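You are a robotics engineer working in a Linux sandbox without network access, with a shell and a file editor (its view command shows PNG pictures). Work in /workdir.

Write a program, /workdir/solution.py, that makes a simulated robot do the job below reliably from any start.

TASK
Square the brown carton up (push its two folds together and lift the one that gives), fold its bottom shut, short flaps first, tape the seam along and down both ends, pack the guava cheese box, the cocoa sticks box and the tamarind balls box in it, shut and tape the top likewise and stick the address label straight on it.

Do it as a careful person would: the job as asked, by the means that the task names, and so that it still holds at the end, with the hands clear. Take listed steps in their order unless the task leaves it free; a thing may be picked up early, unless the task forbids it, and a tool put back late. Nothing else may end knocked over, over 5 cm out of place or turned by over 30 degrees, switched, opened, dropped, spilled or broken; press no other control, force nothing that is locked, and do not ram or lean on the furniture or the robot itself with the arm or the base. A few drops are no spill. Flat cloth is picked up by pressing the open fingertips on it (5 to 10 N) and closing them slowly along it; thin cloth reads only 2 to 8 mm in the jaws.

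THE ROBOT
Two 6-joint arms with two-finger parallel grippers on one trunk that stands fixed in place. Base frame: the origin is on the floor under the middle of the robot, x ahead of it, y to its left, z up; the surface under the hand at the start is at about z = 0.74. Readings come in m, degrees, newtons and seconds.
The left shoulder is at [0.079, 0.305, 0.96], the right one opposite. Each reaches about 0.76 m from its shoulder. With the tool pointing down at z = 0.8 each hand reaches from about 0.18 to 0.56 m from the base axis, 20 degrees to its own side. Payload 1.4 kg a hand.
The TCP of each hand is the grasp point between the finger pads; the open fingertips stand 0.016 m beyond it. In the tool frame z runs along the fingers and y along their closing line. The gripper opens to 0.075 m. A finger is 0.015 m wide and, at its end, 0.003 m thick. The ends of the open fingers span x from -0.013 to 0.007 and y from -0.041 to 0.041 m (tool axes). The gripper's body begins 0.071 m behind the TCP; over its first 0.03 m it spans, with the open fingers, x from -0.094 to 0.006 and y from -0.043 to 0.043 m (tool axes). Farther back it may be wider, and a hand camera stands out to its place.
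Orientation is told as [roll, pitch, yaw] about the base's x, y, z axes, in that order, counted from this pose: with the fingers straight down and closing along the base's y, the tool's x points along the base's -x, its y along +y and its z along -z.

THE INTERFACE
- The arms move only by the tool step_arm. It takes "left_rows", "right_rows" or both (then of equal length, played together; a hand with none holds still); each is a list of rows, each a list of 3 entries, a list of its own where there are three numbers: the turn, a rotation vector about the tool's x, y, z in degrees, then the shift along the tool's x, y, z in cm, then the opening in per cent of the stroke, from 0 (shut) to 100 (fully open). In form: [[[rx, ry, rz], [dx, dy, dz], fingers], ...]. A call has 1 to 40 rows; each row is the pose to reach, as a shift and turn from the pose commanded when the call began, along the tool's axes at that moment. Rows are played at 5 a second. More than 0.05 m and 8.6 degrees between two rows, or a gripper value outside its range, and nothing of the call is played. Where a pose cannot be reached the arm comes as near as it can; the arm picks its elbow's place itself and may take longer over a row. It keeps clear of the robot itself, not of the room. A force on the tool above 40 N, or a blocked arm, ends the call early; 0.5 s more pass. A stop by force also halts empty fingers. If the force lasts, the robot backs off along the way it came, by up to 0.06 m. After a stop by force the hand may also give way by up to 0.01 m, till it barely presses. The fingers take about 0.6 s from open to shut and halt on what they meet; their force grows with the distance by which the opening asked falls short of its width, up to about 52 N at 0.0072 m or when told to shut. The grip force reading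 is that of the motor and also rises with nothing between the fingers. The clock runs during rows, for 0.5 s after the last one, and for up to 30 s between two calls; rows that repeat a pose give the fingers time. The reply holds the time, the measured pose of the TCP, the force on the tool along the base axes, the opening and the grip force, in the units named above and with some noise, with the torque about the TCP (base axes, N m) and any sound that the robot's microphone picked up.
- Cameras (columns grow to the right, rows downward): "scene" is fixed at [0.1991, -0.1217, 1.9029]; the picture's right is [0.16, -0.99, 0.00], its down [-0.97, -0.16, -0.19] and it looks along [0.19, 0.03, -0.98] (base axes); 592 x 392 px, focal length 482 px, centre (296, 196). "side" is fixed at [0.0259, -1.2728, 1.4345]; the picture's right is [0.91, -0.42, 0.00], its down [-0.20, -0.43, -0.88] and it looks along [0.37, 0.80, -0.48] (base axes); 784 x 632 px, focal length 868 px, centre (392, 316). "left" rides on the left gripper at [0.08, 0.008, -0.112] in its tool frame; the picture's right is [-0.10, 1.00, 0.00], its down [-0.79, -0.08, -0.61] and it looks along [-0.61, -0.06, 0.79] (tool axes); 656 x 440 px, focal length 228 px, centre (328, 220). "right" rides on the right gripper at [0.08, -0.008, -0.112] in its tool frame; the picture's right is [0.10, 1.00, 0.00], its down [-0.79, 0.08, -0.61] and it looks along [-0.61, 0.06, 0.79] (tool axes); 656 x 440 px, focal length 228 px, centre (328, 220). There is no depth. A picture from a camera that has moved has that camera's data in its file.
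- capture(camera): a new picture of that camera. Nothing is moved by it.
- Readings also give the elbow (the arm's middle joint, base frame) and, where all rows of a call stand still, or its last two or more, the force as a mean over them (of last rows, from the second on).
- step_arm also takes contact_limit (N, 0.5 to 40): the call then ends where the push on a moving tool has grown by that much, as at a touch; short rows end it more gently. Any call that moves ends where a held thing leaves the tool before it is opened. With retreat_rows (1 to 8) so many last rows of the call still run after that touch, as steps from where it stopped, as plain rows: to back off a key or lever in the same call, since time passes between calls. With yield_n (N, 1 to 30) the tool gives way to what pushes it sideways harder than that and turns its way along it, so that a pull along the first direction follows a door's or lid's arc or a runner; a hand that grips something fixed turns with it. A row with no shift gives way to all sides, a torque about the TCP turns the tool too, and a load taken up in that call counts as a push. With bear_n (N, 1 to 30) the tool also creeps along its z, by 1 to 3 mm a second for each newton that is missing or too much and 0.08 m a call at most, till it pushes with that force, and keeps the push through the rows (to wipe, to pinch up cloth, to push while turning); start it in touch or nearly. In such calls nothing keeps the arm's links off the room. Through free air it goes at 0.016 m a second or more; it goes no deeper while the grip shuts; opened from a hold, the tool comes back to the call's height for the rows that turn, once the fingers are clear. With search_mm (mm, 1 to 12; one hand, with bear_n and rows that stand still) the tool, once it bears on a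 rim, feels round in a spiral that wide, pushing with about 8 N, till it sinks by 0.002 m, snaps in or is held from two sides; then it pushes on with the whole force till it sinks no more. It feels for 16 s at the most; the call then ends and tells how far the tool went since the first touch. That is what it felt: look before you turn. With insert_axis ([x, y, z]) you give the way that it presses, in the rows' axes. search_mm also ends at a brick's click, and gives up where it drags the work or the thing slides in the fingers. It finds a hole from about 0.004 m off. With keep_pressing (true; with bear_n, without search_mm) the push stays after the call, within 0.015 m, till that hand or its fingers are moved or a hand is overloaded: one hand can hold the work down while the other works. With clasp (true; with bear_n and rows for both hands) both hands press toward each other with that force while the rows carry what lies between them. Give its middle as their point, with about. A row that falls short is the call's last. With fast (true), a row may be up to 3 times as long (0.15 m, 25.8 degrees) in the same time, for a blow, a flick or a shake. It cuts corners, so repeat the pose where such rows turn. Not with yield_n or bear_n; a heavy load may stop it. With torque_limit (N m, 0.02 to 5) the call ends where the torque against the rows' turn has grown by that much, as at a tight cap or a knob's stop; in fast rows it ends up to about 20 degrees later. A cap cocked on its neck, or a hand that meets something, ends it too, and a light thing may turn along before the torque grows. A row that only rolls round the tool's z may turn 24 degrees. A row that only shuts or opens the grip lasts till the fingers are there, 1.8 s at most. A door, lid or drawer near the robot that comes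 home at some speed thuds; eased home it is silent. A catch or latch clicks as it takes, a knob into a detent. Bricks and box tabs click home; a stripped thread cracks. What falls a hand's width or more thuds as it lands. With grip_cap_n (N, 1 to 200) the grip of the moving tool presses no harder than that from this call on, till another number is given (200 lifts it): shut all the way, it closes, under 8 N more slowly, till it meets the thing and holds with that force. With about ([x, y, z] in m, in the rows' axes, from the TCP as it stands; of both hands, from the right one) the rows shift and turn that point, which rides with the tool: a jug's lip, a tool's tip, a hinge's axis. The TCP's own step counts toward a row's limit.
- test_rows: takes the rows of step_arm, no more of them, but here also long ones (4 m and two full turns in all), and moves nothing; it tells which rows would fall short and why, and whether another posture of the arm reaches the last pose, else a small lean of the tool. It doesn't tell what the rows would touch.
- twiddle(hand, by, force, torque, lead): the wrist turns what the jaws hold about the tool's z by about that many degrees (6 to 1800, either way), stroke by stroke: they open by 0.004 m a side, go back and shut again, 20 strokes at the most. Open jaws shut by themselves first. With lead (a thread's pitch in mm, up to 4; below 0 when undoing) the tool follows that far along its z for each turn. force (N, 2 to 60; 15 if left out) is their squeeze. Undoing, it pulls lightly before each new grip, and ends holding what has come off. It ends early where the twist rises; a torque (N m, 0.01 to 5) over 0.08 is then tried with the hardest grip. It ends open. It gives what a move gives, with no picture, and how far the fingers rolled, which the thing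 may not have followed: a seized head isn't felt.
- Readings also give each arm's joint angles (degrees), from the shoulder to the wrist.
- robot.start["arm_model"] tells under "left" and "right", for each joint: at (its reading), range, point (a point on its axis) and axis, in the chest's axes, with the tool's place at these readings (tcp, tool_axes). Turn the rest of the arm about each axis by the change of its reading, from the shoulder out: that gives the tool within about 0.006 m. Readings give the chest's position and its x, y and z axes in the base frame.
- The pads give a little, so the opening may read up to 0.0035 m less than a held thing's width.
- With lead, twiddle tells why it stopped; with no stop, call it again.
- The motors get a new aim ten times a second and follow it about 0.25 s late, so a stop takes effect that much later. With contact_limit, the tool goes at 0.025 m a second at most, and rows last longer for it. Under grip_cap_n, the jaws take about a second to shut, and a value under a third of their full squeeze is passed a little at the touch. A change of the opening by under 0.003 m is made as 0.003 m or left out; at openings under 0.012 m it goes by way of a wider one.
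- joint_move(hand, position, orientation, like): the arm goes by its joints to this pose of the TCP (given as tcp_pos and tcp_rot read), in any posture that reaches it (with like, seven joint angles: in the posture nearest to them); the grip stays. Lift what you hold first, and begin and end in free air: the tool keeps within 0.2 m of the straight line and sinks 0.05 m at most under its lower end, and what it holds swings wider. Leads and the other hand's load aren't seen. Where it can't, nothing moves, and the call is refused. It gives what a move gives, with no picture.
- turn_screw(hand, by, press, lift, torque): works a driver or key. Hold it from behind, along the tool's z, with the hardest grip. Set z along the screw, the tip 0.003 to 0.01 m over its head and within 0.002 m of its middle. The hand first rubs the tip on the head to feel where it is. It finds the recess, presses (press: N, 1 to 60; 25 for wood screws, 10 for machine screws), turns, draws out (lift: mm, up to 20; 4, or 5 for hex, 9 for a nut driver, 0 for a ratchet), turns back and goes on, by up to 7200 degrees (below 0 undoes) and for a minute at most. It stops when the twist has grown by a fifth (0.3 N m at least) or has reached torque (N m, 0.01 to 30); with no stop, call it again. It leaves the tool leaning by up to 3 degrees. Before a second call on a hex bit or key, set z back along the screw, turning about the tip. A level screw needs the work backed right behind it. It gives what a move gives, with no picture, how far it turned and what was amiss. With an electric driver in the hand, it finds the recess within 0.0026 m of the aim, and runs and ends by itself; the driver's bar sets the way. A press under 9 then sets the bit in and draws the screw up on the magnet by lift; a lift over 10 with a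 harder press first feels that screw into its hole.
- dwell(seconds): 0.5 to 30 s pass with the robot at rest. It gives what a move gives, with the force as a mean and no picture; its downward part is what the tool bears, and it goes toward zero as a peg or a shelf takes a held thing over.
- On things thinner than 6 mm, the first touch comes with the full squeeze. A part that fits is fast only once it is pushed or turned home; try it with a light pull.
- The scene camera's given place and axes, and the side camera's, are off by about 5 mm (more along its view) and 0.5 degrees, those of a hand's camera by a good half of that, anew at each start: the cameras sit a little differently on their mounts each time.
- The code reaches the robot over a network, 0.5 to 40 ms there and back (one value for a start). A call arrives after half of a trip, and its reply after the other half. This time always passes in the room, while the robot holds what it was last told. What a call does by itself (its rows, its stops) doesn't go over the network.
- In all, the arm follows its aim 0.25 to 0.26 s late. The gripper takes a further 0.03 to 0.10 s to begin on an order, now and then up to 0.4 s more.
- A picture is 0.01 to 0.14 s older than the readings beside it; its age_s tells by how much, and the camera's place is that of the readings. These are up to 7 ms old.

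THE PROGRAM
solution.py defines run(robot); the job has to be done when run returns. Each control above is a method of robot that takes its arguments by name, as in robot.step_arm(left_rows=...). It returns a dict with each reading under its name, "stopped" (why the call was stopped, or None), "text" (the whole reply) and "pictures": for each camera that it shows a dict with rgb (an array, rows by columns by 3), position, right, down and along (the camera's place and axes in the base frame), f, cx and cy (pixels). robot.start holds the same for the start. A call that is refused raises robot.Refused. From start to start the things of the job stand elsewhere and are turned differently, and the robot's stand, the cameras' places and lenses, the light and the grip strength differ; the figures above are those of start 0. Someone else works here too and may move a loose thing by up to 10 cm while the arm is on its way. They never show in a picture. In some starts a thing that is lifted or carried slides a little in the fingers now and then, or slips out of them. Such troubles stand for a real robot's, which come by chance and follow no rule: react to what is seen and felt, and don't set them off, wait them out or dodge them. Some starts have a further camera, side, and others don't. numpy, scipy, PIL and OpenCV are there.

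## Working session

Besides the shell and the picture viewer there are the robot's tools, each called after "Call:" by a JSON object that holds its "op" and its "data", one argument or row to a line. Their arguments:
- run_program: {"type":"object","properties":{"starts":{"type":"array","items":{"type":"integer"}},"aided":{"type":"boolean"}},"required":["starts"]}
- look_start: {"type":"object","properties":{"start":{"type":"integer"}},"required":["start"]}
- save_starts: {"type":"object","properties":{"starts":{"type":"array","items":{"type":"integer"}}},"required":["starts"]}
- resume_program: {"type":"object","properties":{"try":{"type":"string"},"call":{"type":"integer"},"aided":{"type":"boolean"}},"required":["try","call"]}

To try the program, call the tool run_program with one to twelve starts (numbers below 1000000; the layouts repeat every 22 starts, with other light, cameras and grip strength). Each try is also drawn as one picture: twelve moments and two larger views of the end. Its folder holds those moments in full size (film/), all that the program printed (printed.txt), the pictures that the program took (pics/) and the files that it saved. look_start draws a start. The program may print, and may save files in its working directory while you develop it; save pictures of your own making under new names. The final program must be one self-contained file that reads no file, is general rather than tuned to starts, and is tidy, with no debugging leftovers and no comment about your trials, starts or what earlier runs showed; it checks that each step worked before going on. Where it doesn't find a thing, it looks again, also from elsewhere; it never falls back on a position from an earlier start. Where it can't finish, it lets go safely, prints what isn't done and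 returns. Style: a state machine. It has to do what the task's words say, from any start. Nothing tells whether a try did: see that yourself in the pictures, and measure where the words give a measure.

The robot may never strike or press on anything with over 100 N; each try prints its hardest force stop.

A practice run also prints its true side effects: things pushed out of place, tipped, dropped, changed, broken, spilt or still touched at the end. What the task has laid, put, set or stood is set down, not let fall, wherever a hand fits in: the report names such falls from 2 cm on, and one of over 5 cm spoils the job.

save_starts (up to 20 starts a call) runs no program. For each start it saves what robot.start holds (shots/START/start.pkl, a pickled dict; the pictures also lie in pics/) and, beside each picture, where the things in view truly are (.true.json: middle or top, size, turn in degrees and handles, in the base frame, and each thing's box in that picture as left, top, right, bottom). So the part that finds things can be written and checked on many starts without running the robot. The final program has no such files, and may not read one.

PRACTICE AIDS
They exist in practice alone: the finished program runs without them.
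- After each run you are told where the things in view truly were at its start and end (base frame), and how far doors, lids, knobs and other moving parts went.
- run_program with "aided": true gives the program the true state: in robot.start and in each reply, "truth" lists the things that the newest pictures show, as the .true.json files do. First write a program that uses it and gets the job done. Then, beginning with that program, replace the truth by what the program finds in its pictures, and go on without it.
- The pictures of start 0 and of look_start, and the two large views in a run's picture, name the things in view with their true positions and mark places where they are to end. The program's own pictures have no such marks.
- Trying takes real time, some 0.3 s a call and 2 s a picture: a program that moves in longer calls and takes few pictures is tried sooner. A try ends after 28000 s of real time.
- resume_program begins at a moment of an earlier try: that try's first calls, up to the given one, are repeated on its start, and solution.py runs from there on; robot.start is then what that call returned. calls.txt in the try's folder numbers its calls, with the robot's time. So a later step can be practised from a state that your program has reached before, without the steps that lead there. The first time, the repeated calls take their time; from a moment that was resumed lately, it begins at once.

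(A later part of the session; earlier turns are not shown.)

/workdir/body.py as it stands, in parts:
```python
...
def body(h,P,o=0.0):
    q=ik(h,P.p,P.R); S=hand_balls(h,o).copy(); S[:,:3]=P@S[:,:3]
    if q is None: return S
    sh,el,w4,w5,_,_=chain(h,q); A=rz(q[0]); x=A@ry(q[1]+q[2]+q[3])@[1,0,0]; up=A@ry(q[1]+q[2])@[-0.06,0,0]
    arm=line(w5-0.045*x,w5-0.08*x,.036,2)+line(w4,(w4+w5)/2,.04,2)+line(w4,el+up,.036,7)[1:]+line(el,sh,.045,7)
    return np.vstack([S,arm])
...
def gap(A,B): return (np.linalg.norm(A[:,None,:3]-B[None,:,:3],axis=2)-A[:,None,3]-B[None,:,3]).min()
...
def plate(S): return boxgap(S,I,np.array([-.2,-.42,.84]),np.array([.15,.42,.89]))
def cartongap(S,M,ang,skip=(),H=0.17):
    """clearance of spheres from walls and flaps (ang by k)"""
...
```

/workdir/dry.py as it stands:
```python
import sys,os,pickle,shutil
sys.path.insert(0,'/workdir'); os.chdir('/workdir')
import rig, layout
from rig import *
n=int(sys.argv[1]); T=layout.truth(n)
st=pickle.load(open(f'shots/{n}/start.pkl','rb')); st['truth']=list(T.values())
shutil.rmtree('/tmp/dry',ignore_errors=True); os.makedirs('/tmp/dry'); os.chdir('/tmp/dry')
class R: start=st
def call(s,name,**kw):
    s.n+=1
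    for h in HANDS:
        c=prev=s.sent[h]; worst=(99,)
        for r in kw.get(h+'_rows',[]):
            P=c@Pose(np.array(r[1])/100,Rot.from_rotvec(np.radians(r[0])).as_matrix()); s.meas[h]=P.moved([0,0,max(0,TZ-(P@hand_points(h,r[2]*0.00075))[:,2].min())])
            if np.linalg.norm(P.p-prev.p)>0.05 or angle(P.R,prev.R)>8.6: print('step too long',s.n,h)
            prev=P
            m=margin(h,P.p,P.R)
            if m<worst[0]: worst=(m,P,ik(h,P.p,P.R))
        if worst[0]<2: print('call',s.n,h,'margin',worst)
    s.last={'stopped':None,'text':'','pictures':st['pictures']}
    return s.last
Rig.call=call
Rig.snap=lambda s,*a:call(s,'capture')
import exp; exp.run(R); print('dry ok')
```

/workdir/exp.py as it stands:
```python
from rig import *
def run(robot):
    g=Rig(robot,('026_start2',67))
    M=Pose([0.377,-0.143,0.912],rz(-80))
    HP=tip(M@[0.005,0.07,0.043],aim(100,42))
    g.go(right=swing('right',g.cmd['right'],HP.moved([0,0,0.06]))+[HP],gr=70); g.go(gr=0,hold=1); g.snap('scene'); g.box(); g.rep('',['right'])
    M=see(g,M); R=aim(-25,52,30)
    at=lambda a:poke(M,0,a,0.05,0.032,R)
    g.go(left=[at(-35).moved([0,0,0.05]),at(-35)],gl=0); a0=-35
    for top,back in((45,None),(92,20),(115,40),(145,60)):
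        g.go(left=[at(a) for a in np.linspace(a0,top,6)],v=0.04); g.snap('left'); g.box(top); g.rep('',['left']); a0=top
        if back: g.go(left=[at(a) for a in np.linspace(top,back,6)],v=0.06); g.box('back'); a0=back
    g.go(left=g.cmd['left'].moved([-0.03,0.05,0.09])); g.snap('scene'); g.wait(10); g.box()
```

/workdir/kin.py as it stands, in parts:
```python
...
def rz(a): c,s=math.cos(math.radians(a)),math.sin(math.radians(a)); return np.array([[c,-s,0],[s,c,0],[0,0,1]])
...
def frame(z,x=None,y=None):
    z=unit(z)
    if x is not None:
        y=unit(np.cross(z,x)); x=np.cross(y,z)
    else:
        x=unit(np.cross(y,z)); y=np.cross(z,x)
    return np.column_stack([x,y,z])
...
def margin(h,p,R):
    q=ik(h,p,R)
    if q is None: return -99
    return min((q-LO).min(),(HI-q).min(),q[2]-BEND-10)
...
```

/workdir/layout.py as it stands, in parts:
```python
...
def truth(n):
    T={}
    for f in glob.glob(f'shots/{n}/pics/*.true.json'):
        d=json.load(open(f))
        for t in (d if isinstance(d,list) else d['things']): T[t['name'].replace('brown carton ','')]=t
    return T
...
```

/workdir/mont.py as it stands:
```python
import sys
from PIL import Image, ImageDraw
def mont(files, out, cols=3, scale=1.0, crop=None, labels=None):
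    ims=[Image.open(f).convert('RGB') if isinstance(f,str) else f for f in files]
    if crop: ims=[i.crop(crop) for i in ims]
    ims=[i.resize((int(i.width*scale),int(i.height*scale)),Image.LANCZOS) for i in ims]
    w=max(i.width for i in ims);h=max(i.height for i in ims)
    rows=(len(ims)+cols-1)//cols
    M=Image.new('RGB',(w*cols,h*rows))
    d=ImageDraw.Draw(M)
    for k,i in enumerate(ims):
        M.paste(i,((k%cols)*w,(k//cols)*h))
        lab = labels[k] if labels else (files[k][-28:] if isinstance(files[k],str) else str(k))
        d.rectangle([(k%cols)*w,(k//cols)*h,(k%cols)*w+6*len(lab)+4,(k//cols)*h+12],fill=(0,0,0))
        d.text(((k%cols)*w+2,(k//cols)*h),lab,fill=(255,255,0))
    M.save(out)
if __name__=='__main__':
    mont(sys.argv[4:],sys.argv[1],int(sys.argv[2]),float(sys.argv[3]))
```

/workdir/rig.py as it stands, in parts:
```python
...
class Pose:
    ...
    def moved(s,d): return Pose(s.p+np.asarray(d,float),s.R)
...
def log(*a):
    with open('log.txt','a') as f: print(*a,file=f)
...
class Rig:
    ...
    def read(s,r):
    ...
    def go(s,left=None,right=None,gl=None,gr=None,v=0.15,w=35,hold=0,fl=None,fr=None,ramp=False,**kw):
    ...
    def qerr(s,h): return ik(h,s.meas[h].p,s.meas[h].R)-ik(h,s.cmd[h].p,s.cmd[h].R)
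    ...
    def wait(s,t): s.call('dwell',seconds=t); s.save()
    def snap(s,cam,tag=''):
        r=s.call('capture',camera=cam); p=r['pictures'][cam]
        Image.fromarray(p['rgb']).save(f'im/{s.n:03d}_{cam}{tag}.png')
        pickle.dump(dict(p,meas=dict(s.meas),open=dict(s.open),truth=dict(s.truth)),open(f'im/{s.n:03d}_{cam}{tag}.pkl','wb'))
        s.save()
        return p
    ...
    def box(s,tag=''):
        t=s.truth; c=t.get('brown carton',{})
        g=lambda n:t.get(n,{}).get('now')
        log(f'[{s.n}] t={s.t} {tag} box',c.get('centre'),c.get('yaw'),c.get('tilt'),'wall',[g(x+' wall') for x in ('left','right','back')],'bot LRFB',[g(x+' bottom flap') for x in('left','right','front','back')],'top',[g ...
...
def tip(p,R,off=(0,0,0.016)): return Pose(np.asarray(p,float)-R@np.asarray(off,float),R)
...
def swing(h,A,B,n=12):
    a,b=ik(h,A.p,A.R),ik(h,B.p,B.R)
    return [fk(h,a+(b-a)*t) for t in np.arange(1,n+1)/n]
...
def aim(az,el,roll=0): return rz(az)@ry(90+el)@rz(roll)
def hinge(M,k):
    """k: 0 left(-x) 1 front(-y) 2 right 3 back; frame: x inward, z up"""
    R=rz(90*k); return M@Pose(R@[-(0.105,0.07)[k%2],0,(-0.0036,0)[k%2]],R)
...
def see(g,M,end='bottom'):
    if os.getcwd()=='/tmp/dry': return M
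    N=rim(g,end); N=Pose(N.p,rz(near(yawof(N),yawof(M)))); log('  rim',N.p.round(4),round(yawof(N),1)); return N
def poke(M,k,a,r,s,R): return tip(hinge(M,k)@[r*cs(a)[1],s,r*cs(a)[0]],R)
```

Call:
{"op": "resume_program", "data": {
  "try": "026_start2",
  "call": 67,
  "aided": true
}}

```text
start 2: the program ran to its end; ended at 138 s after 1 calls; force stops 0; side effects: none; picture: runs/037_start2/film.png
truly, at the start (base frame, m): brown carton middle [0.399, -0.11, 0.742], turned -3.0 degrees; guava cheese box middle [0.344, 0.06, 0.756], turned 5.0 degrees; brown carton inside top [0.397, -0.154, 0.813], turned -3.0 degrees; cocoa sticks box middle [0.426, 0.144, 0.758], turned -18.0 degrees; tamarind balls box middle [0.479, 0.315, 0.759], turned 31.0 degrees; address label middle [0.589, 0.226, 0.815], turned -120.0 degrees; brown carton left bottom flap middle [0.359, -0.19, 0.748], turned to 0.0 degrees (shut 90.0, open 0.0); brown carton left wall middle [0.364, -0.107, 0.748], turned to 2.0 degrees (shut 90.0, open 0.0); brown carton front bottom flap middle [0.394, -0.196, 0.742], turned to 0.0 degrees (shut 90.0, open 0.0); brown carton left top flap middle [0.369, -0.025, 0.748], turned to 0.0 degrees (shut 90.0, open 0.0); brown carton front top flap middle [0.405, -0.023, 0.742], turned to 0.0 degrees (shut 90.0, open 0.0); brown carton back bottom flap middle [0.534, -0.204, 0.751], turned to 0.0 degrees (shut 90.0, open 0.0); brown carton back wall middle [0.539, -0.118, 0.751], turned to 178.0 degrees (shut 90.0, open 0.0); brown carton back top flap middle [0.544, -0.032, 0.751], turned to 0.0 degrees (shut 90.0, open 0.0); brown carton right top flap middle [0.579, -0.038, 0.744], turned to -0.0 degrees (shut 90.0, open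 0.0); label feeder middle [0.622, 0.207, 0.777], turned -120.0 degrees
truly, at the end (base frame, m): brown carton middle [0.306, -0.152, 0.861], turned -80.0 degrees; guava cheese box middle [0.344, 0.06, 0.756], turned 5.0 degrees; brown carton inside top [0.377, -0.14, 0.906], turned -80.0 degrees; cocoa sticks box middle [0.426, 0.144, 0.758], turned -18.0 degrees; tamarind balls box middle [0.479, 0.315, 0.759], turned 31.0 degrees; address label middle [0.589, 0.226, 0.815], turned -120.0 degrees; brown carton back bottom flap middle [0.448, -0.135, 0.948], turned to 1.3 degrees (shut 90.0, open 0.0); brown carton right bottom flap middle [0.395, -0.249, 0.944], turned to -1.3 degrees (shut 90.0, open 0.0); brown carton left bottom flap middle [0.359, -0.037, 0.944], turned to -1.5 degrees (shut 90.0, open 0.0); brown carton front bottom flap middle [0.305, -0.152, 0.948], turned to -1.4 degrees (shut 90.0, open 0.0); brown carton back wall middle [0.448, -0.134, 0.861], turned to 92.7 degrees (shut 90.0, open 0.0); brown carton right wall middle [0.395, -0.249, 0.861], turned to 87.3 degrees (shut 90.0, open 0.0); brown carton left wall middle [0.36, -0.038, 0.861], turned to 87.3 degrees (shut 90.0, open 0.0); brown carton back top flap middle [0.448, -0.134, 0.775], turned to 0.0 degrees (shut 90.0, open 0.0); brown carton right top flap middle [0.395, -0.249, 0.779], turned to -0.3 degrees (shut 90.0, open 0.0); brown carton left top flap middle [0.36, -0.037, 0.779], turned to -0.9 degrees (shut 90.0, open 0.0)
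truly, parts that move: brown carton left bottom flap turns from 90 (shut) to 0 (open) degrees: 0 at the start, -1.5 to 0 on the way, -1.5 at the end; brown carton left wall turns from 90 (shut) to 0 (open) degrees: 2 at the start, 2 to 87.3 on the way, 87.3 at the end; brown carton front bottom flap turns from 90 (shut) to 0 (open) degrees: 0 at the start, -1.4 to 0 on the way, -1.4 at the end; brown carton left top flap turns from 90 (shut) to 0 (open) degrees: 0 at the start, -0.9 to 0 on the way, -0.9 at the end; brown carton front top flap turns from 90 (shut) to 0 (open) degrees: 0 at the start, 0 to 0 on the way, 0 at the end; brown carton back bottom flap turns from 90 (shut) to 0 (open) degrees: 0 at the start, 0 to 1.3 on the way, 1.3 at the end; brown carton back wall turns from 90 (shut) to 0 (open) degrees: 178 at the start, 92.7 to 178 on the way, 92.7 at the end; brown carton back top flap turns from 90 (shut) to 0 (open) degrees: 0 at the start, 0 to 0 on the way, 0 at the end
```

```bash
cd /workdir; W=130 ./L 3 0.6
```

```text
runs/037_start2
   ! 68 ['right hand out of reach, approached as far as the arm can: row 6 (row 6: joint 4 at its end (1 is at the shoulder); shor
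    ~~~~~~~^^^^^^^
  File "/workdir/exp.py", line 6, in run
    g.go(right=swing('right',g.cmd['right'],HP.moved([0,0,0.06]))+[HP],gr=70); g.go(gr=0,hold=1); g.snap('scene'); g.box(); g.rep(
    ~~~~^^^^^^^^^^^^^^^^^^^^^^^^^^^^^^^^^^^^^^^^^^^^^^^^^^^^^^^^^^^^^^^^^^^^^
  File "/workdir/rig.py", line 99, in go
    return s.play(paths,**kw)
           ~~~~~~^^^^^^^^^^^^
RuntimeError: reach
Traceback (most recent call last):
  File "/workdir/mont.py", line 18, in <module>
    mont(sys.argv[4:],sys.argv[1],int(sys.argv[2]),float(sys.argv[3]))
    ~~~~^^^^^^^^^^^^^^^^^^^^^^^^^^^^^^^^^^^^^^^^^^^^^^^^^^^^^^^^^^^^^^
  File "/workdir/mont.py", line 4, in mont
    ims=[Image.open(f).convert('RGB') if isinstance(f,str) else f for f in files]
         ~~~~~~~~~~^^^
FileNotFoundError: [Errno 2] No such file or directory: 'runs/037_start2/im/*.png'
```

View /workdir/tmp/a.png

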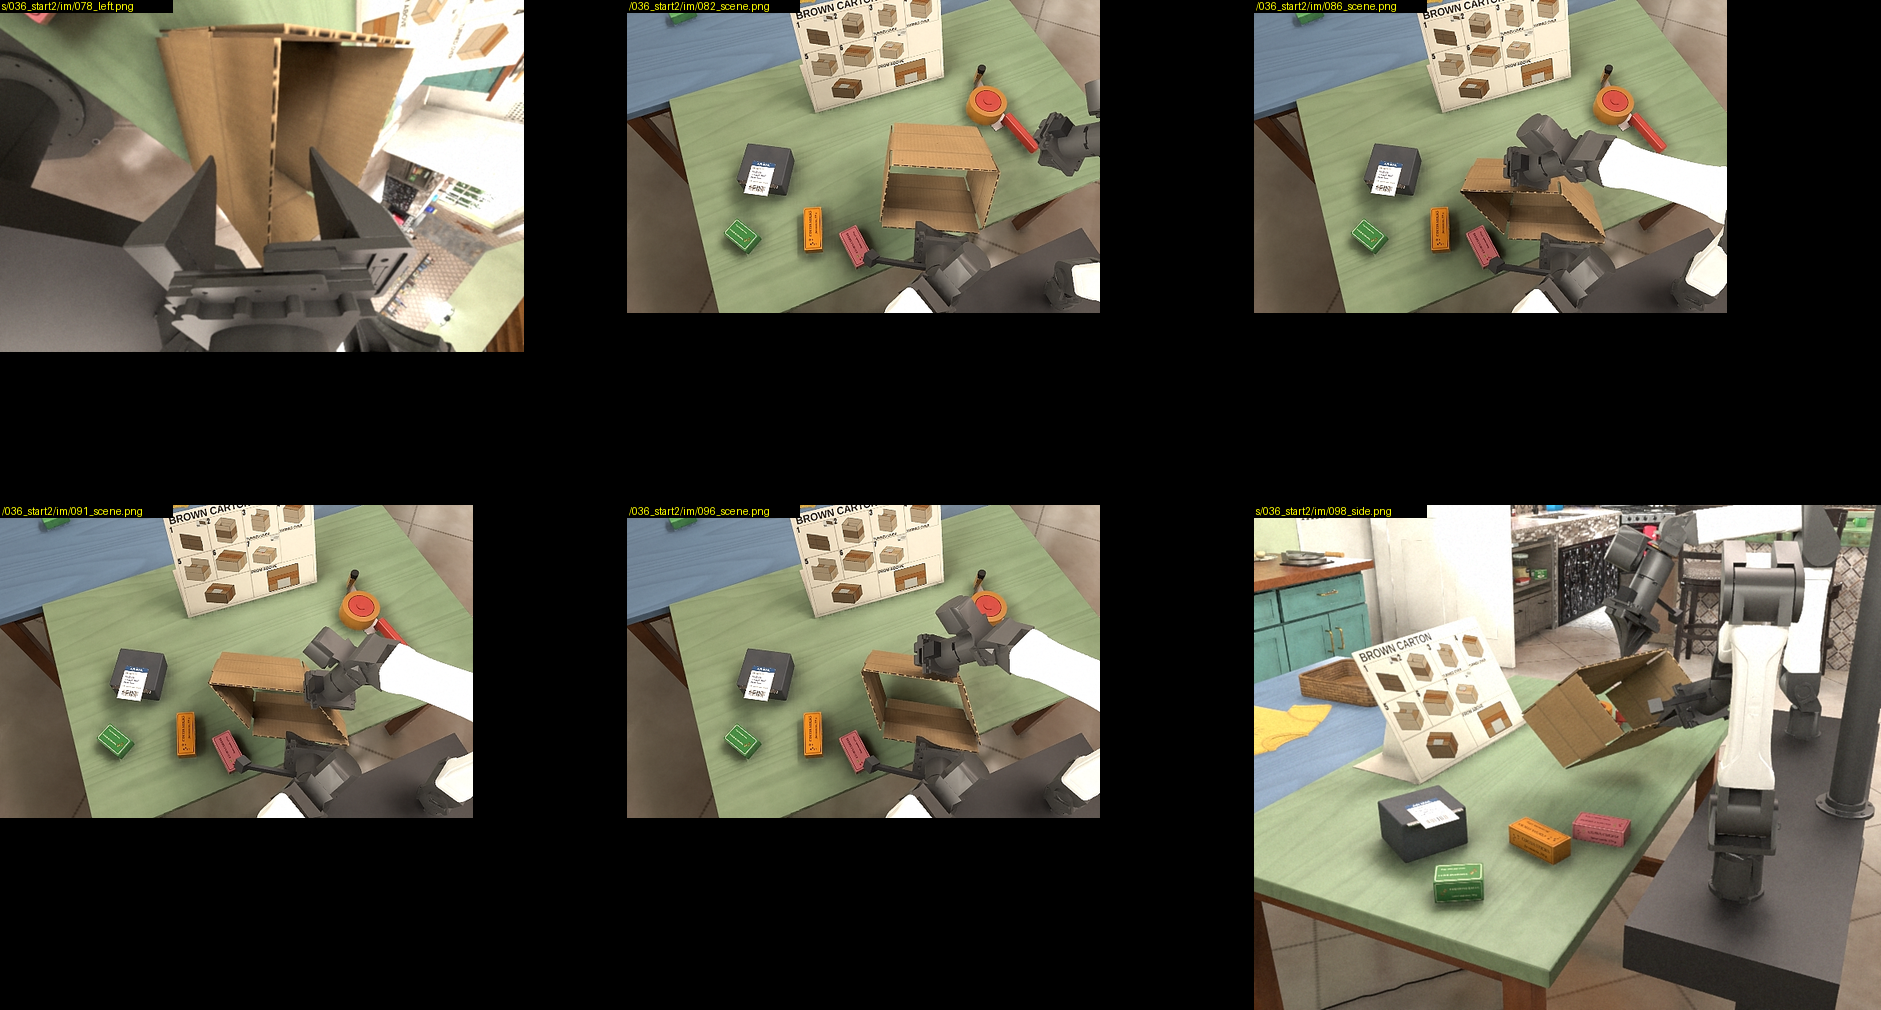

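```bash
cd /workdir; sed -i 's/^python3 mont.py.*/rm -f tmp\/a.png; & 2>\/dev\/null/' L; sed -i "s/HP.moved(\[0,0,0.06\])/tip(M@[0.005,0.07,0.09],aim(88,42))/" exp.py; python3 dry.py 2
```

```text
dry ok
```

Call:
{"op": "resume_program", "data": {
  "try": "026_start2",
  "call": 67,
  "aided": true
}}

```text
start 2: the program ran to its end; ended at 169 s after 18 calls; force stops 0; side effects: parcel back bottom is still touched; picture: runs/038_start2/film.png
truly, at the start (base frame, m): brown carton middle [0.399, -0.11, 0.742], turned -3.0 degrees; guava cheese box middle [0.344, 0.06, 0.756], turned 5.0 degrees; brown carton inside top [0.397, -0.154, 0.813], turned -3.0 degrees; cocoa sticks box middle [0.426, 0.144, 0.758], turned -18.0 degrees; tamarind balls box middle [0.479, 0.315, 0.759], turned 31.0 degrees; address label middle [0.589, 0.226, 0.815], turned -120.0 degrees; brown carton left bottom flap middle [0.359, -0.19, 0.748], turned to 0.0 degrees (shut 90.0, open 0.0); brown carton left wall middle [0.364, -0.107, 0.748], turned to 2.0 degrees (shut 90.0, open 0.0); brown carton front bottom flap middle [0.394, -0.196, 0.742], turned to 0.0 degrees (shut 90.0, open 0.0); brown carton left top flap middle [0.369, -0.025, 0.748], turned to 0.0 degrees (shut 90.0, open 0.0); brown carton front top flap middle [0.405, -0.023, 0.742], turned to 0.0 degrees (shut 90.0, open 0.0); brown carton back bottom flap middle [0.534, -0.204, 0.751], turned to 0.0 degrees (shut 90.0, open 0.0); brown carton back wall middle [0.539, -0.118, 0.751], turned to 178.0 degrees (shut 90.0, open 0.0); brown carton back top flap middle [0.544, -0.032, 0.751], turned to 0.0 degrees (shut 90.0, open 0.0); brown carton right top flap middle [0.579, -0.038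, 0.744], turned to -0.0 degrees (shut 90.0, open 0.0); label feeder middle [0.622, 0.207, 0.777], turned -120.0 degrees
truly, at the end (base frame, m): brown carton middle [0.379, -0.256, 0.861], turned -77.0 degrees; guava cheese box middle [0.344, 0.06, 0.756], turned 5.0 degrees; brown carton inside top [0.449, -0.24, 0.906], turned -77.0 degrees; cocoa sticks box middle [0.426, 0.144, 0.758], turned -18.0 degrees; tamarind balls box middle [0.479, 0.315, 0.759], turned 31.0 degrees; address label middle [0.589, 0.226, 0.815], turned -120.0 degrees; brown carton back bottom flap middle [0.455, -0.138, 0.948], turned to 5.3 degrees (shut 90.0, open 0.0); brown carton left bottom flap middle [0.393, -0.093, 0.944], turned to -1.7 degrees (shut 90.0, open 0.0); brown carton back wall middle [0.458, -0.137, 0.861], turned to 45.3 degrees (shut 90.0, open 0.0); brown carton left wall middle [0.394, -0.093, 0.861], turned to 134.7 degrees (shut 90.0, open 0.0); brown carton front bottom flap middle [0.378, -0.256, 0.948], turned to -1.3 degrees (shut 90.0, open 0.0); brown carton right bottom flap middle [0.444, -0.3, 0.944], turned to -1.3 degrees (shut 90.0, open 0.0); brown carton right wall middle [0.443, -0.3, 0.862], turned to 134.7 degrees (shut 90.0, open 0.0); brown carton back top flap middle [0.458, -0.137, 0.775], turned to 0.4 degrees (shut 90.0, open 0.0); brown carton left top flap middle [0.393, -0.093, 0.779], turned to -1.4 degrees (shut 90.0, open 0.0); brown carton front top flap middle [0.379, -0.256, 0.775], turned to 0.7 degrees (shut 90.0, open 0.0)
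truly, parts that move: brown carton left bottom flap turns from 90 (shut) to 0 (open) degrees: 0 at the start, -2.2 to 0 on the way, -1.7 at the end; brown carton left wall turns from 90 (shut) to 0 (open) degrees: 2 at the start, 2 to 135 on the way, 134.7 at the end; brown carton front bottom flap turns from 90 (shut) to 0 (open) degrees: 0 at the start, -1.4 to 0 on the way, -1.3 at the end; brown carton left top flap turns from 90 (shut) to 0 (open) degrees: 0 at the start, -1.4 to 0 on the way, -1.4 at the end; brown carton front top flap turns from 90 (shut) to 0 (open) degrees: 0 at the start, -2.9 to 0.7 on the way, 0.7 at the end; brown carton back bottom flap turns from 90 (shut) to 0 (open) degrees: 0 at the start, 0 to 5.9 on the way, 5.3 at the end; brown carton back wall turns from 90 (shut) to 0 (open) degrees: 178 at the start, 45 to 178 on the way, 45.3 at the end; brown carton back top flap turns from 90 (shut) to 0 (open) degrees: 0 at the start, 0 to 4.8 on the way, 0.4 at the end
```

```bash
cd /workdir; W=130 ./L 3 0.6
```

```text
runs/038_start2
[70] t=139.7  box [0.308, -0.154, 0.861] -77.0 90 wall [85.3, 85.3, 94.7] bot LRFB [-1.5, -1.3, -1.4, 4.0] top [-0.9, -0.3, None, 
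[70]  r [0.4468, -0.1461, 0.9623] [-0.6, -47.1, 100.6] err [-2.1, 1.4, -3.4] 1.0 F [2.8, -0.0, 1.8] o 0.0027 60.0
  rim [ 0.379 -0.144  0.912] -77.3
[73] t=143.9 45 box [0.354, -0.24, 0.861] -78.0 90 wall [125.2, 125.2, 54.8] bot LRFB [0.0, -1.3, -1.3, 3.8] top [-0.9, None, -0.3
[73]  l [0.3891, -0.0541, 0.9617] [23.7, -31.0, -61.6] err [3.1, 10.8, 5.3] 2.5 F [-6.1, 9.8, 4.8] o 0.0 45.4
[75] t=145.7 92 box [0.376, -0.256, 0.861] -79.0 90 wall [135.0, 135.0, 45.0] bot LRFB [-1.0, -1.3, -1.3, 4.2] top [-0.9, None, -1
[75]  l [0.3896, -0.0687, 0.9254] [23.2, -31.0, -61.1] err [0.4, 10.4, 6.1] 2.3 F [-4.1, 2.2, 11.1] o 0.0 44.6
[76] t=147.6 back box [0.375, -0.255, 0.861] -78.0 90 wall [134.8, 134.8, 45.2] bot LRFB [-1.1, -1.3, -1.3, 4.4] top [-0.9, None, 
[78] t=150.3 115 box [0.381, -0.257, 0.861] -78.0 90 wall [135.0, 135.0, 45.0] bot LRFB [-1.7, -1.3, -1.3, 5.2] top [-0.9, None, -
[78]  l [0.3897, -0.0699, 0.9097] [22.9, -32.2, -61.2] err [1.5, 4.7, 9.8] 1.6 F [-7.6, 3.9, 10.9] o 0.0 45.3
[79] t=152.2 back box [0.378, -0.256, 0.861] -78.0 90 wall [134.6, 134.6, 45.4] bot LRFB [-1.6, -1.3, -1.3, 5.0] top [-0.9, None, 
[81] t=155.2 145 box [0.384, -0.257, 0.861] -78.0 90 wall [135.0, 135.0, 45.0] bot LRFB [-2.2, -1.3, -1.3, 5.9] top [-1.4, None, -
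[81]  l [0.3944, -0.0697, 0.8982] [23.3, -36.5, -61.8] err [9.8, -11.3, 18.1] 4.6 F [-7.2, 1.6, 11.9] o 0.0 45.1
[82] t=157.2 back box [0.38, -0.257, 0.861] -78.0 90 wall [134.8, 134.8, 45.2] bot LRFB [-1.8, -1.3, -1.3, 5.5] top [-1.4, None, 0
[85] t=169.2  box [0.379, -0.256, 0.861] -77.0 90 wall [134.7, 134.7, 45.3] bot LRFB [-1.7, -1.3, -1.3, 5.3] top [-1.4, None, 0.7,
```

```bash
cd /workdir; cat > exp.py <<'E'
from rig import *
def run(robot):
    g=Rig(robot,('026_start2',67))
    M=Pose([0.377,-0.143,0.912],rz(-80))
    e=lambda a:np.interp(a,[80,135],[52,66])
    L=lambda a:poke(M,0,a,0.052,0,aim(-80,e(a))); R=lambda a:poke(M,2,a,0.052,0,aim(100,e(a)))
    def arc(a,b,v=0.03): w=np.linspace(a,b,7); g.go(left=[L(a) for a in w],right=[R(a) for a in w],v=v)
    g.go(left=swing('left',g.cmd['left'],L(-50)),right=swing('right',g.cmd['right'],R(-50)),gl=0,gr=0); a0=-50; g.snap('scene'); g.box()
    for top,back in((15,None),(45,None),(92,20),(115,40),(145,60)):
        arc(a0,top); g.snap('scene'); g.box(top); log('   ',g.qerr('left').round(1),g.qerr('right').round(1)); a0=top
        if back: arc(top,back,0.06); g.box('back'); a0=back
    g.go(left=g.cmd['left'].moved([-0.03,0.1,0.05]),right=g.cmd['right'].moved([-0.03,-0.08,0.05])); g.snap('scene'); g.wait(10); g.box()
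E
python3 dry.py 2
```

```text
call 68 right margin (np.float64(0.6623329339115429), [0.4039, -0.2953, 0.9544] [0.0, -38.0, 100.0], array([  -9.9043795 ,   24.24019144,   83.31734581,   87.33766707,
         35.37202805, -114.67820837]))
call 70 right margin (np.float64(0.06973889550911849), [0.4015, -0.282, 0.9657] [0.0, -38.0, 100.0], array([  -7.86124926,   22.68203635,   82.86341233,   87.9302611 ,
         35.87280853, -112.24132736]))
call 83 right margin (np.float64(-5.992359475693249), [0.3591, -0.2918, 0.997] [-0.0, -38.0, 100.0], array([ -10.65964198,   14.03634832,   87.3821589 ,   93.99235948,
         35.17459923, -115.57115177]))
dry ok
```

```bash
cd /workdir; sed -i 's/aim(100,e(a))/aim(88,e(a))/' exp.py; python3 dry.py 2
```

```text
dry ok
```

Call:
{"op": "resume_program", "data": {
  "try": "026_start2",
  "call": 67,
  "aided": true
}}

```text
start 2: the program ran to its end; ended at 170 s after 18 calls; force stops 0; side effects: none; picture: runs/039_start2/film.png
truly, at the start (base frame, m): brown carton middle [0.399, -0.11, 0.742], turned -3.0 degrees; guava cheese box middle [0.344, 0.06, 0.756], turned 5.0 degrees; brown carton inside top [0.397, -0.154, 0.813], turned -3.0 degrees; cocoa sticks box middle [0.426, 0.144, 0.758], turned -18.0 degrees; tamarind balls box middle [0.479, 0.315, 0.759], turned 31.0 degrees; address label middle [0.589, 0.226, 0.815], turned -120.0 degrees; brown carton left bottom flap middle [0.359, -0.19, 0.748], turned to 0.0 degrees (shut 90.0, open 0.0); brown carton left wall middle [0.364, -0.107, 0.748], turned to 2.0 degrees (shut 90.0, open 0.0); brown carton front bottom flap middle [0.394, -0.196, 0.742], turned to 0.0 degrees (shut 90.0, open 0.0); brown carton left top flap middle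 [0.369, -0.025, 0.748], turned to 0.0 degrees (shut 90.0, open 0.0); brown carton front top flap middle [0.405, -0.023, 0.742], turned to 0.0 degrees (shut 90.0, open 0.0); brown carton back bottom flap middle [0.534, -0.204, 0.751], turned to 0.0 degrees (shut 90.0, open 0.0); brown carton back wall middle [0.539, -0.118, 0.751], turned to 178.0 degrees (shut 90.0, open 0.0); brown carton back top flap middle [0.544, -0.032, 0.751], turned to 0.0 degrees (shut 90.0, open 0.0); brown carton right top flap middle [0.579, -0.038, 0.744], turned to -0.0 degrees (shut 90.0, open 0.0); label feeder middle [0.622, 0.207, 0.777], turned -120.0 degrees
truly, at the end (base frame, m): brown carton middle [0.307, -0.151, 0.861], turned -80.0 degrees; guava cheese box middle [0.344, 0.06, 0.756], turned 5.0 degrees; brown carton inside top [0.377, -0.139, 0.906], turned -80.0 degrees; cocoa sticks box middle [0.426, 0.144, 0.758], turned -18.0 degrees; tamarind balls box middle [0.479, 0.315, 0.759], turned 31.0 degrees; address label middle [0.589, 0.226, 0.815], turned -120.0 degrees; brown carton right bottom flap middle [0.392, -0.213, 0.919], turned to 73.1 degrees (shut 90.0, open 0.0); brown carton left bottom flap middle [0.363, -0.07, 0.92], turned to 70.1 degrees (shut 90.0, open 0.0); brown carton right wall middle [0.397, -0.247, 0.861], turned to 87.3 degrees (shut 90.0, open 0.0); brown carton left wall middle [0.359, -0.037, 0.861], turned to 87.3 degrees (shut 90.0, open 0.0); brown carton front bottom flap middle [0.306, -0.152, 0.948], turned to -1.4 degrees (shut 90.0, open 0.0); brown carton back bottom flap middle [0.449, -0.132, 0.948], turned to 0.5 degrees (shut 90.0, open 0.0); brown carton right top flap middle [0.397, -0.247, 0.779], turned to -0.3 degrees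 (shut 90.0, open 0.0); brown carton back wall middle [0.449, -0.132, 0.861], turned to 92.7 degrees (shut 90.0, open 0.0); brown carton left top flap middle [0.359, -0.036, 0.779], turned to -0.9 degrees (shut 90.0, open 0.0); brown carton front top flap middle [0.307, -0.151, 0.775], turned to 0.1 degrees (shut 90.0, open 0.0)
truly, parts that move: brown carton left bottom flap turns from 90 (shut) to 0 (open) degrees: 0 at the start, -1.5 to 136.6 on the way, 70.1 at the end; brown carton left wall turns from 90 (shut) to 0 (open) degrees: 2 at the start, 2 to 87.4 on the way, 87.3 at the end; brown carton front bottom flap turns from 90 (shut) to 0 (open) degrees: 0 at the start, -1.4 to 0 on the way, -1.4 at the end; brown carton left top flap turns from 90 (shut) to 0 (open) degrees: 0 at the start, -0.9 to 0 on the way, -0.9 at the end; brown carton front top flap turns from 90 (shut) to 0 (open) degrees: 0 at the start, -0.1 to 0.6 on the way, 0.1 at the end; brown carton back bottom flap turns from 90 (shut) to 0 (open) degrees: 0 at the start, 0 to 1.3 on the way, 0.5 at the end; brown carton back wall turns from 90 (shut) to 0 (open) degrees: 178 at the start, 92.6 to 178 on the way, 92.7 at the end; brown carton back top flap turns from 90 (shut) to 0 (open) degrees: 0 at the start, 0 to 1.3 on the way, 1.2 at the end
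```

```bash
cd /workdir; W=130 ./L 3 0.6
```

```text
runs/039_start2
[69] t=138.3  box [0.306, -0.152, 0.861] -80.0 90 wall [87.3, 87.3, 92.7] bot LRFB [-1.5, -1.3, -1.4, 1.3] top [-0.9, -0.3, None, 
[71] t=140.9 15 box [0.306, -0.151, 0.861] -80.0 90 wall [87.3, 87.2, 92.8] bot LRFB [13.2, 14.3, -1.4, 1.3] top [-0.9, -0.3, 0.6,
    [ 0.3 -0.2  0.2  1.8  0.9  0.2] [-0.  -0.5  1.1 -1.5 -2.6 -0.6]
[73] t=142.6 45 box [0.306, -0.151, 0.861] -80.0 90 wall [87.3, 87.2, 92.8] bot LRFB [41.2, 43.7, -1.4, 1.2] top [-0.9, -0.3, 0.6,
    [ 0.2 -0.5  0.3  2.4  0.8  0.1] [-0.1 -0.4  0.8 -1.3 -2.7 -0.8]
[75] t=144.8 92 box [0.307, -0.151, 0.861] -80.0 90 wall [87.4, 87.4, 92.6] bot LRFB [94.8, 95.6, -1.4, 0.5] top [-0.9, None, -0.1
    [ 0.4 -0.5 -0.2  1.1 -0.4 -0.1] [-0.1 -0.6  0.4 -0.9 -1.2 -1.2]
[76] t=146.7 back box [0.306, -0.151, 0.861] -80.0 90 wall [87.4, 87.4, 92.6] bot LRFB [47.4, 47.7, -1.4, 0.5] top [-0.9, None, 0.
[78] t=150.2 115 box [0.307, -0.151, 0.861] -80.0 90 wall [87.4, 87.4, 92.6] bot LRFB [109.4, 115.9, -1.4, 0.5] top [-0.9, None, -
    [ 0.2 -0.5 -0.1 -2.  -1.2 -0.3] [ 0.2 -0.6  0.8 -1.1  1.1 -0.5]
[79] t=152.1 back box [0.307, -0.151, 0.861] -80.0 90 wall [87.3, 87.3, 92.7] bot LRFB [55.2, 58.6, -1.4, 0.5] top [-0.9, None, 0.
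[81] t=155.8 145 box [0.307, -0.151, 0.861] -80.0 90 wall [87.3, 87.3, 92.7] bot LRFB [136.6, 142.0, -1.4, 0.5] top [-0.9, None, 0
    [ 0.1 -0.3 -0.4 -2.2 -1.4 -0.4] [ 0.4 -0.9  1.4 -1.2  1.6 -0.1]
[82] t=157.8 back box [0.307, -0.151, 0.861] -80.0 90 wall [87.3, 87.3, 92.7] bot LRFB [70.2, 73.2, -1.4, 0.5] top [-0.9, None, 0.
[85] t=169.8  box [0.307, -0.151, 0.861] -80.0 90 wall [87.3, 87.3, 92.7] bot LRFB [70.1, 73.1, -1.4, 0.5] top [-0.9, -0.3, 0.1, N
```

```bash
cd /workdir; cat > tmp/s1.py <<'E'
import sys; sys.path.insert(0,'/workdir')
from body import *
M=Pose([0.378,-0.1415,0.912],rz(-80))
A=(-20,15,50,92)
def cands(h,k):
  res=[]
  for az in range(-130,131,10):
    for el in range(15,76,10):
      for roll in range(-90,91,30):
        m=99;gc=1;SS=[]
        for a in A:
            P=poke(M,k,a,0.052,0,aim(az,el,roll))
            m=min(m,margin(h,P.p,P.R))
            if m<4: break
            S=body(h,P,0); SS.append(S); keep=np.linalg.norm(S[:,:3]-P.p,axis=1)>0.03
            gc=min(gc,cartongap(S[keep],M,[90,a+5,90,a+5]),plate(S))
            if gc<-0.008: break
        else: res.append((az,el,roll,round(m),round(gc,3),SS))
  return res
for kl,kr in((1,3),(3,1)):
  Ls=cands('left',kl); Rs=cands('right',kr); print(len(Ls),len(Rs))
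  Ls=sorted(Ls,key=lambda r:-r[4])[:120]; Rs=sorted(Rs,key=lambda r:-r[4])[:120]
  out=[]
  for l in Ls:
    for r in Rs:
      gp=gap(l[5][-1],r[5][-1]); out.append((round(min(gp,l[4]+.02,r[4]+.02),3),[float(x) for x in l[:5]+r[:5]],round(gp,3)))
  for o in sorted(out,key=lambda o:-o[0]-0.1*o[2])[:5]: print(o)
E
time python3 tmp/s1.py
```

```text
362 470
(np.float64(0.029), [-30.0, 25.0, 0.0, 48.0, 0.012, 90.0, 65.0, 60.0, 5.0, 0.013], np.float64(0.029))
(np.float64(0.029), [0.0, 35.0, -30.0, 21.0, 0.012, 90.0, 65.0, 60.0, 5.0, 0.013], np.float64(0.029))
(np.float64(0.028), [-40.0, 35.0, 30.0, 62.0, 0.013, 90.0, 65.0, 60.0, 5.0, 0.013], np.float64(0.028))
(np.float64(0.027), [-40.0, 45.0, 60.0, 60.0, 0.017, 90.0, 65.0, 60.0, 5.0, 0.013], np.float64(0.027))
(np.float64(0.027), [-50.0, 55.0, 90.0, 39.0, 0.015, 90.0, 65.0, 60.0, 5.0, 0.013], np.float64(0.027))
204 605
(np.float64(0.028), [-80.0, 45.0, -30.0, 15.0, 0.008, 10.0, 35.0, 30.0, 23.0, 0.014], np.float64(0.028))
(np.float64(0.027), [-60.0, 55.0, -60.0, 11.0, 0.007, 10.0, 35.0, 30.0, 23.0, 0.014], np.float64(0.028))
(np.float64(0.027), [-80.0, 45.0, -30.0, 15.0, 0.008, 40.0, 35.0, -30.0, 23.0, 0.014], np.float64(0.027))
(np.float64(0.027), [-80.0, 45.0, -30.0, 15.0, 0.008, 50.0, 35.0, -30.0, 24.0, 0.014], np.float64(0.027))
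(np.float64(0.026), [-90.0, 35.0, -30.0, 24.0, 0.006, 10.0, 35.0, 0.0, 26.0, 0.016], np.float64(0.03))
real	0m9.056s
user	0m7.947s
sys	0m0.162s
```

```bash
cd /workdir; cat > exp.py <<'E'
from rig import *
def run(robot):
    g=Rig(robot,('039_start2',85))
    M=Pose([0.378,-0.1415,0.912],rz(-80))
    L=lambda a:poke(M,3,a,0.052,0,aim(-80,45,-30)); R=lambda a:poke(M,1,a,0.052,0,aim(20,np.interp(a,[0,80],[48,33]),10))
    def arc(a,b,v=0.03): w=np.linspace(a,b,7); g.go(left=[L(a) for a in w],right=[R(a) for a in w],v=v)
    up=lambda P:Pose([*P.p[:2],1.02],P.R)
    g.go(left=up(g.cmd['left']),right=up(g.cmd['right']))
    g.go(left=swing('left',g.cmd['left'],up(L(-35)))+[L(-35)],right=swing('right',g.cmd['right'],up(R(-35)))+[R(-35)],gl=0,gr=0); a0=-35; g.snap('scene'); g.box()
    for top,back in((15,None),(45,None),(90,None),(112,10)):
        arc(a0,top); g.snap('side'); g.box(top); log('   ',g.qerr('left').round(1),g.qerr('right').round(1),g.force); a0=top
        if back: arc(top,back,0.06); g.box('back'); a0=back
    g.go(left=g.cmd['left'].moved([-0.03,0.2,0.05]),right=g.cmd['right'].moved([0,-0.15,0.05])); g.snap('scene'); g.box()
E
python3 dry.py 2
```

```text
call 86 right margin (np.float64(-2.4857901467206887), [0.3571, -0.2919, 1.02] [0.0, -38.0, 88.0], array([ -11.44242626,    8.65685068,   88.16141747,   90.48579015,
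         37.39596183, -101.91739499]))Traceback (most recent call last):
  File "/workdir/dry.py", line 24, in <module>
    import exp; exp.run(R); print('dry ok')
                ~~~~~~~^^^
  File "/workdir/exp.py", line 9, in run
    g.go(left=swing('left',g.cmd['left'],up(L(-35)))+[L(-35)],right=swing('right',g.cmd['right'],up(R(-35)))+[R(-35)],gl=0,gr=0); a0=-35; g.snap('scene'); g.box()
              ~~~~~^^^^^^^^^^^^^^^^^^^^^^^^^^^^^^^^^
  File "/workdir/rig.py", line 167, in swing
    return [fk(h,a+(b-a)*t) for t in np.arange(1,n+1)/n]
                    ~^~
TypeError: unsupported operand type(s) for -: 'NoneType' and 'float'
```

```bash
cd /workdir; python3 - <<'E'
s=open('exp.py').read()
a=s.index("    L=lambda"); b=s.index("    def arc")
s=s[:a]+"    L=lambda a:poke(M,1,a,0.052,0,aim(-35,np.interp(a,[0,80],[45,33]),20)); R=lambda a:poke(M,3,a,np.interp(a,[0,50],[0.056,0.052]),0,aim(np.interp(a,[0,60],[75,88]),np.interp(a,[0,60],[50,63]),55))\n"+s[b:]
s=s.replace("1.02","1.0").replace("    g.go(left=up(g.cmd['left']),right=up(g.cmd['right']))\n","").replace("P.p[:2],1.0]","P.p[:2],1.012]")
open('exp.py','w').write(s)
E
python3 dry.py 2
```

```text
call 97 right margin (np.float64(-1.3928590501596148), [0.4353, -0.2906, 1.029] [32.5, -20.6, 16.1], array([-11.33827437,  30.52156883,  58.92478236,  89.39285905,
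        37.81818731, -33.10729603]))
dry ok
```

```bash
cd /workdir; sed -i 's/moved(\[0,-0.15,0.05\])/moved([0,-0.12,0.03])/' exp.py; python3 dry.py 2
```

```text
dry ok
```

Call:
{"op": "resume_program", "data": {
  "try": "039_start2",
  "call": 85,
  "aided": true
}}

```text
start 2: the program ran to its end; ended at 185 s after 13 calls; force stops 0; side effects: none; picture: runs/040_start2/film.png
truly, at the start (base frame, m): brown carton middle [0.399, -0.11, 0.742], turned -3.0 degrees; guava cheese box middle [0.344, 0.06, 0.756], turned 5.0 degrees; brown carton inside top [0.397, -0.154, 0.813], turned -3.0 degrees; cocoa sticks box middle [0.426, 0.144, 0.758], turned -18.0 degrees; tamarind balls box middle [0.479, 0.315, 0.759], turned 31.0 degrees; address label middle [0.589, 0.226, 0.815], turned -120.0 degrees; brown carton left bottom flap middle [0.359, -0.19, 0.748], turned to 0.0 degrees (shut 90.0, open 0.0); brown carton left wall middle [0.364, -0.107, 0.748], turned to 2.0 degrees (shut 90.0, open 0.0); brown carton front bottom flap middle [0.394, -0.196, 0.742], turned to 0.0 degrees (shut 90.0, open 0.0); brown carton left top flap middle [0.369, -0.025, 0.748], turned to 0.0 degrees (shut 90.0, open 0.0); brown carton front top flap middle [0.405, -0.023, 0.742], turned to 0.0 degrees (shut 90.0, open 0.0); brown carton back bottom flap middle [0.534, -0.204, 0.751], turned to 0.0 degrees (shut 90.0, open 0.0); brown carton back wall middle [0.539, -0.118, 0.751], turned to 178.0 degrees (shut 90.0, open 0.0); brown carton back top flap middle [0.544, -0.032, 0.751], turned to 0.0 degrees (shut 90.0, open 0.0); brown carton right top flap middle [0.579, -0.038, 0.744], turned to -0.0 degrees (shut 90.0, open 0.0); label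 feeder middle [0.622, 0.207, 0.777], turned -120.0 degrees
truly, at the end (base frame, m): brown carton middle [0.312, -0.101, 0.861], turned -128.0 degrees; guava cheese box middle [0.344, 0.06, 0.756], turned 5.0 degrees; brown carton inside top [0.368, -0.145, 0.906], turned -128.0 degrees; cocoa sticks box middle [0.426, 0.144, 0.758], turned -18.0 degrees; tamarind balls box middle [0.479, 0.315, 0.759], turned 31.0 degrees; address label middle [0.589, 0.226, 0.815], turned -120.0 degrees; brown carton back bottom flap middle [0.421, -0.194, 0.947], turned to 1.5 degrees (shut 90.0, open 0.0); brown carton right bottom flap middle [0.322, -0.206, 0.919], turned to 73.0 degrees (shut 90.0, open 0.0); brown carton back wall middle [0.421, -0.194, 0.861], turned to 92.4 degrees (shut 90.0, open 0.0); brown carton front bottom flap middle [0.313, -0.102, 0.948], turned to 1.3 degrees (shut 90.0, open 0.0); brown carton left bottom flap middle [0.411, -0.089, 0.92], turned to 70.0 degrees (shut 90.0, open 0.0); brown carton right wall middle [0.3, -0.231, 0.861], turned to 87.6 degrees (shut 90.0, open 0.0); brown carton back top flap middle [0.418, -0.191, 0.775], turned to 6.9 degrees (shut 90.0, open 0.0); brown carton left wall middle [0.433, -0.064, 0.861], turned to 87.6 degrees (shut 90.0, open 0.0); brown carton front top flap middle [0.312, -0.101, 0.775], turned to 1.4 degrees (shut 90.0, open 0.0); brown carton left top flap middle [0.433, -0.064, 0.779], turned to 0.4 degrees (shut 90.0, open 0.0)
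truly, parts that move: brown carton left bottom flap turns from 90 (shut) to 0 (open) degrees: 0 at the start, -1.5 to 136.6 on the way, 70 at the end; brown carton left wall turns from 90 (shut) to 0 (open) degrees: 2 at the start, 2 to 89.7 on the way, 87.6 at the end; brown carton front bottom flap turns from 90 (shut) to 0 (open) degrees: 0 at the start, -1.4 to 8.2 on the way, 1.3 at the end; brown carton left top flap turns from 90 (shut) to 0 (open) degrees: 0 at the start, -0.9 to 0.4 on the way, 0.4 at the end; brown carton front top flap turns from 90 (shut) to 0 (open) degrees: 0 at the start, -11.8 to 1.4 on the way, 1.4 at the end; brown carton back bottom flap turns from 90 (shut) to 0 (open) degrees: 0 at the start, 0 to 9.6 on the way, 1.5 at the end; brown carton back wall turns from 90 (shut) to 0 (open) degrees: 178 at the start, 90.3 to 178 on the way, 92.4 at the end; brown carton back top flap turns from 90 (shut) to 0 (open) degrees: 0 at the start, 0 to 19.6 on the way, 6.9 at the end
```

```bash
cd /workdir; W=150 ./L 3 0.6
```

```text
runs/040_start2
[87] t=172.8  box [0.307, -0.151, 0.861] -80.0 90 wall [87.3, 87.3, 92.7] bot LRFB [70.1, 73.1, -1.4, 0.5] top [None, -0.3, 0.1, 1.2]
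[89] t=175.1 15 box [0.3, -0.154, 0.861] -83.0 90 wall [89.7, 89.7, 90.3] bot LRFB [70.2, 73.1, 7.9, 9.0] top [-0.9, None, 0.2, 1.4]
    [-0.3  0.1 -0.9  1.4 -1.9 -1.1] [ 0.2 -0.6  1.4 -4.2 -0.9 -0.1] {'left': array([-2.4, -4. ,  2.6]), 'right': array([ 3.4, -0.5, -1.6])}
[91] t=176.9 45 box [0.308, -0.154, 0.861] -82.0 90 wall [89.7, 89.7, 90.3] bot LRFB [70.3, 73.1, 8.2, 9.3] top [None, -0.3, -3.9, 7.6]
    [-0.9 -0.5 -0.3  0.7 -4.9 -2. ] [  0.   -1.4   0.5 -10.4  -1.2  -0.6] {'left': array([-9.2, -4.7,  5.9]), 'right': array([ 5.7, -2.8,  9.5])}
[93] t=179.1 90 box [0.325, -0.152, 0.86] -82.0 91 wall [89.7, 89.7, 90.3] bot LRFB [70.5, 73.2, 8.0, 9.5] top [None, -0.3, -11.8, 19.6]
    [-0.8 -0.6 -0.8 -1.3 -6.5 -2.2] [ -0.3  -2.5   0.3 -18.9  -0.9  -0.7] {'left': array([-12.3,   0. ,   8.7]), 'right': array([ 9.2, -6.1, 25.4])}
[95] t=180.8 112 box [0.325, -0.15, 0.861] -82.0 91 wall [89.7, 89.7, 90.3] bot LRFB [70.7, 73.4, 1.4, 9.6] top [None, -1.5, -7.6, 19.6]
    [-0.7 -0.6 -0.4 -1.9 -6.8 -1.9] [ -0.2  -3.   -0.6 -19.    0.1   0.1] {'left': array([-9.1, -2.2,  4.7]), 'right': array([ 5.2, -5.4, 34.4])}
[96] t=183.3 back box [0.284, -0.142, 0.903] -89.0 98 wall [89.7, 89.7, 90.3] bot LRFB [70.9, 73.6, 2.0, 9.5] top [None, -1.5, 1.4, 7.1]
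[98] t=185.2  box [0.312, -0.101, 0.861] -128.0 90 wall [87.6, 87.6, 92.4] bot LRFB [70.0, 73.0, 1.3, 1.5] top [0.4, None, 1.4, 6.9]
```

```bash
cd /workdir; cp exp.py tmp/exp_long.py; cat > exp.py <<'E'
from rig import *
def run(robot):
    g=Rig(robot,('039_start2',85))
    M=Pose([0.378,-0.1415,0.912],rz(-80))
    g.go(left=g.cmd['left'].moved([0,0.1,0.0]))
    for k,side in((2,1),(0,-1)):
        H=hinge(M,k); at=lambda u,z:H@tip([u,0.042*side,z],frame([0,0,-1],x=[0,side,0]))
        g.go(right=swing('right',g.cmd['right'],at(0.0,0.05)),gr=100)
        g.go(right=at(0.003,-0.04),v=0.05); g.snap('scene'); g.box('down')
        for o in(50,22,50): g.go(gr=o); g.box(o); log(g.open['right'],g.gf['right'])
        g.go(right=at(0.003,0.05),gr=100,v=0.06); g.snap('scene'); g.box('up'); M=see(g,M)
    L=lambda a:poke(M,1,a,0.052,0,aim(-35,np.interp(a,[0,80],[45,33]),20)); R=lambda a:poke(M,3,a,np.interp(a,[0,50],[0.056,0.052]),0,aim(np.interp(a,[0,60],[75,88]),np.interp(a,[0,60],[50,63]),55))
    def arc(a,b,v=0.03): w=np.linspace(a,b,7); g.go(left=[L(a) for a in w],right=[R(a) for a in w],v=v)
    up=lambda P:Pose([*P.p[:2],1.012],P.R)
    g.go(right=[up(R(40)),up(R(-35)),R(-35)],gr=0)
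    g.go(left=swing('left',g.cmd['left'],up(L(-35)))+[L(-35)]); a0=-35; g.snap('scene'); g.box()
    for top,back in((35,None),(90,None),(112,10)):
        arc(a0,top); g.snap('side'); g.box(top); log('   ',g.qerr('left').round(1),g.qerr('right').round(1),g.force); a0=top
        assert g.truth['front bottom flap']['now']>24
        if back: arc(top,back,0.06); g.box('back'); a0=back
    g.go(left=g.cmd['left'].moved([-0.03,0.2,0.05]),right=g.cmd['right'].moved([0,-0.12,0.03])); g.snap('scene'); g.box()
E
python3 -O dry.py 2
```

```text
dry ok
```

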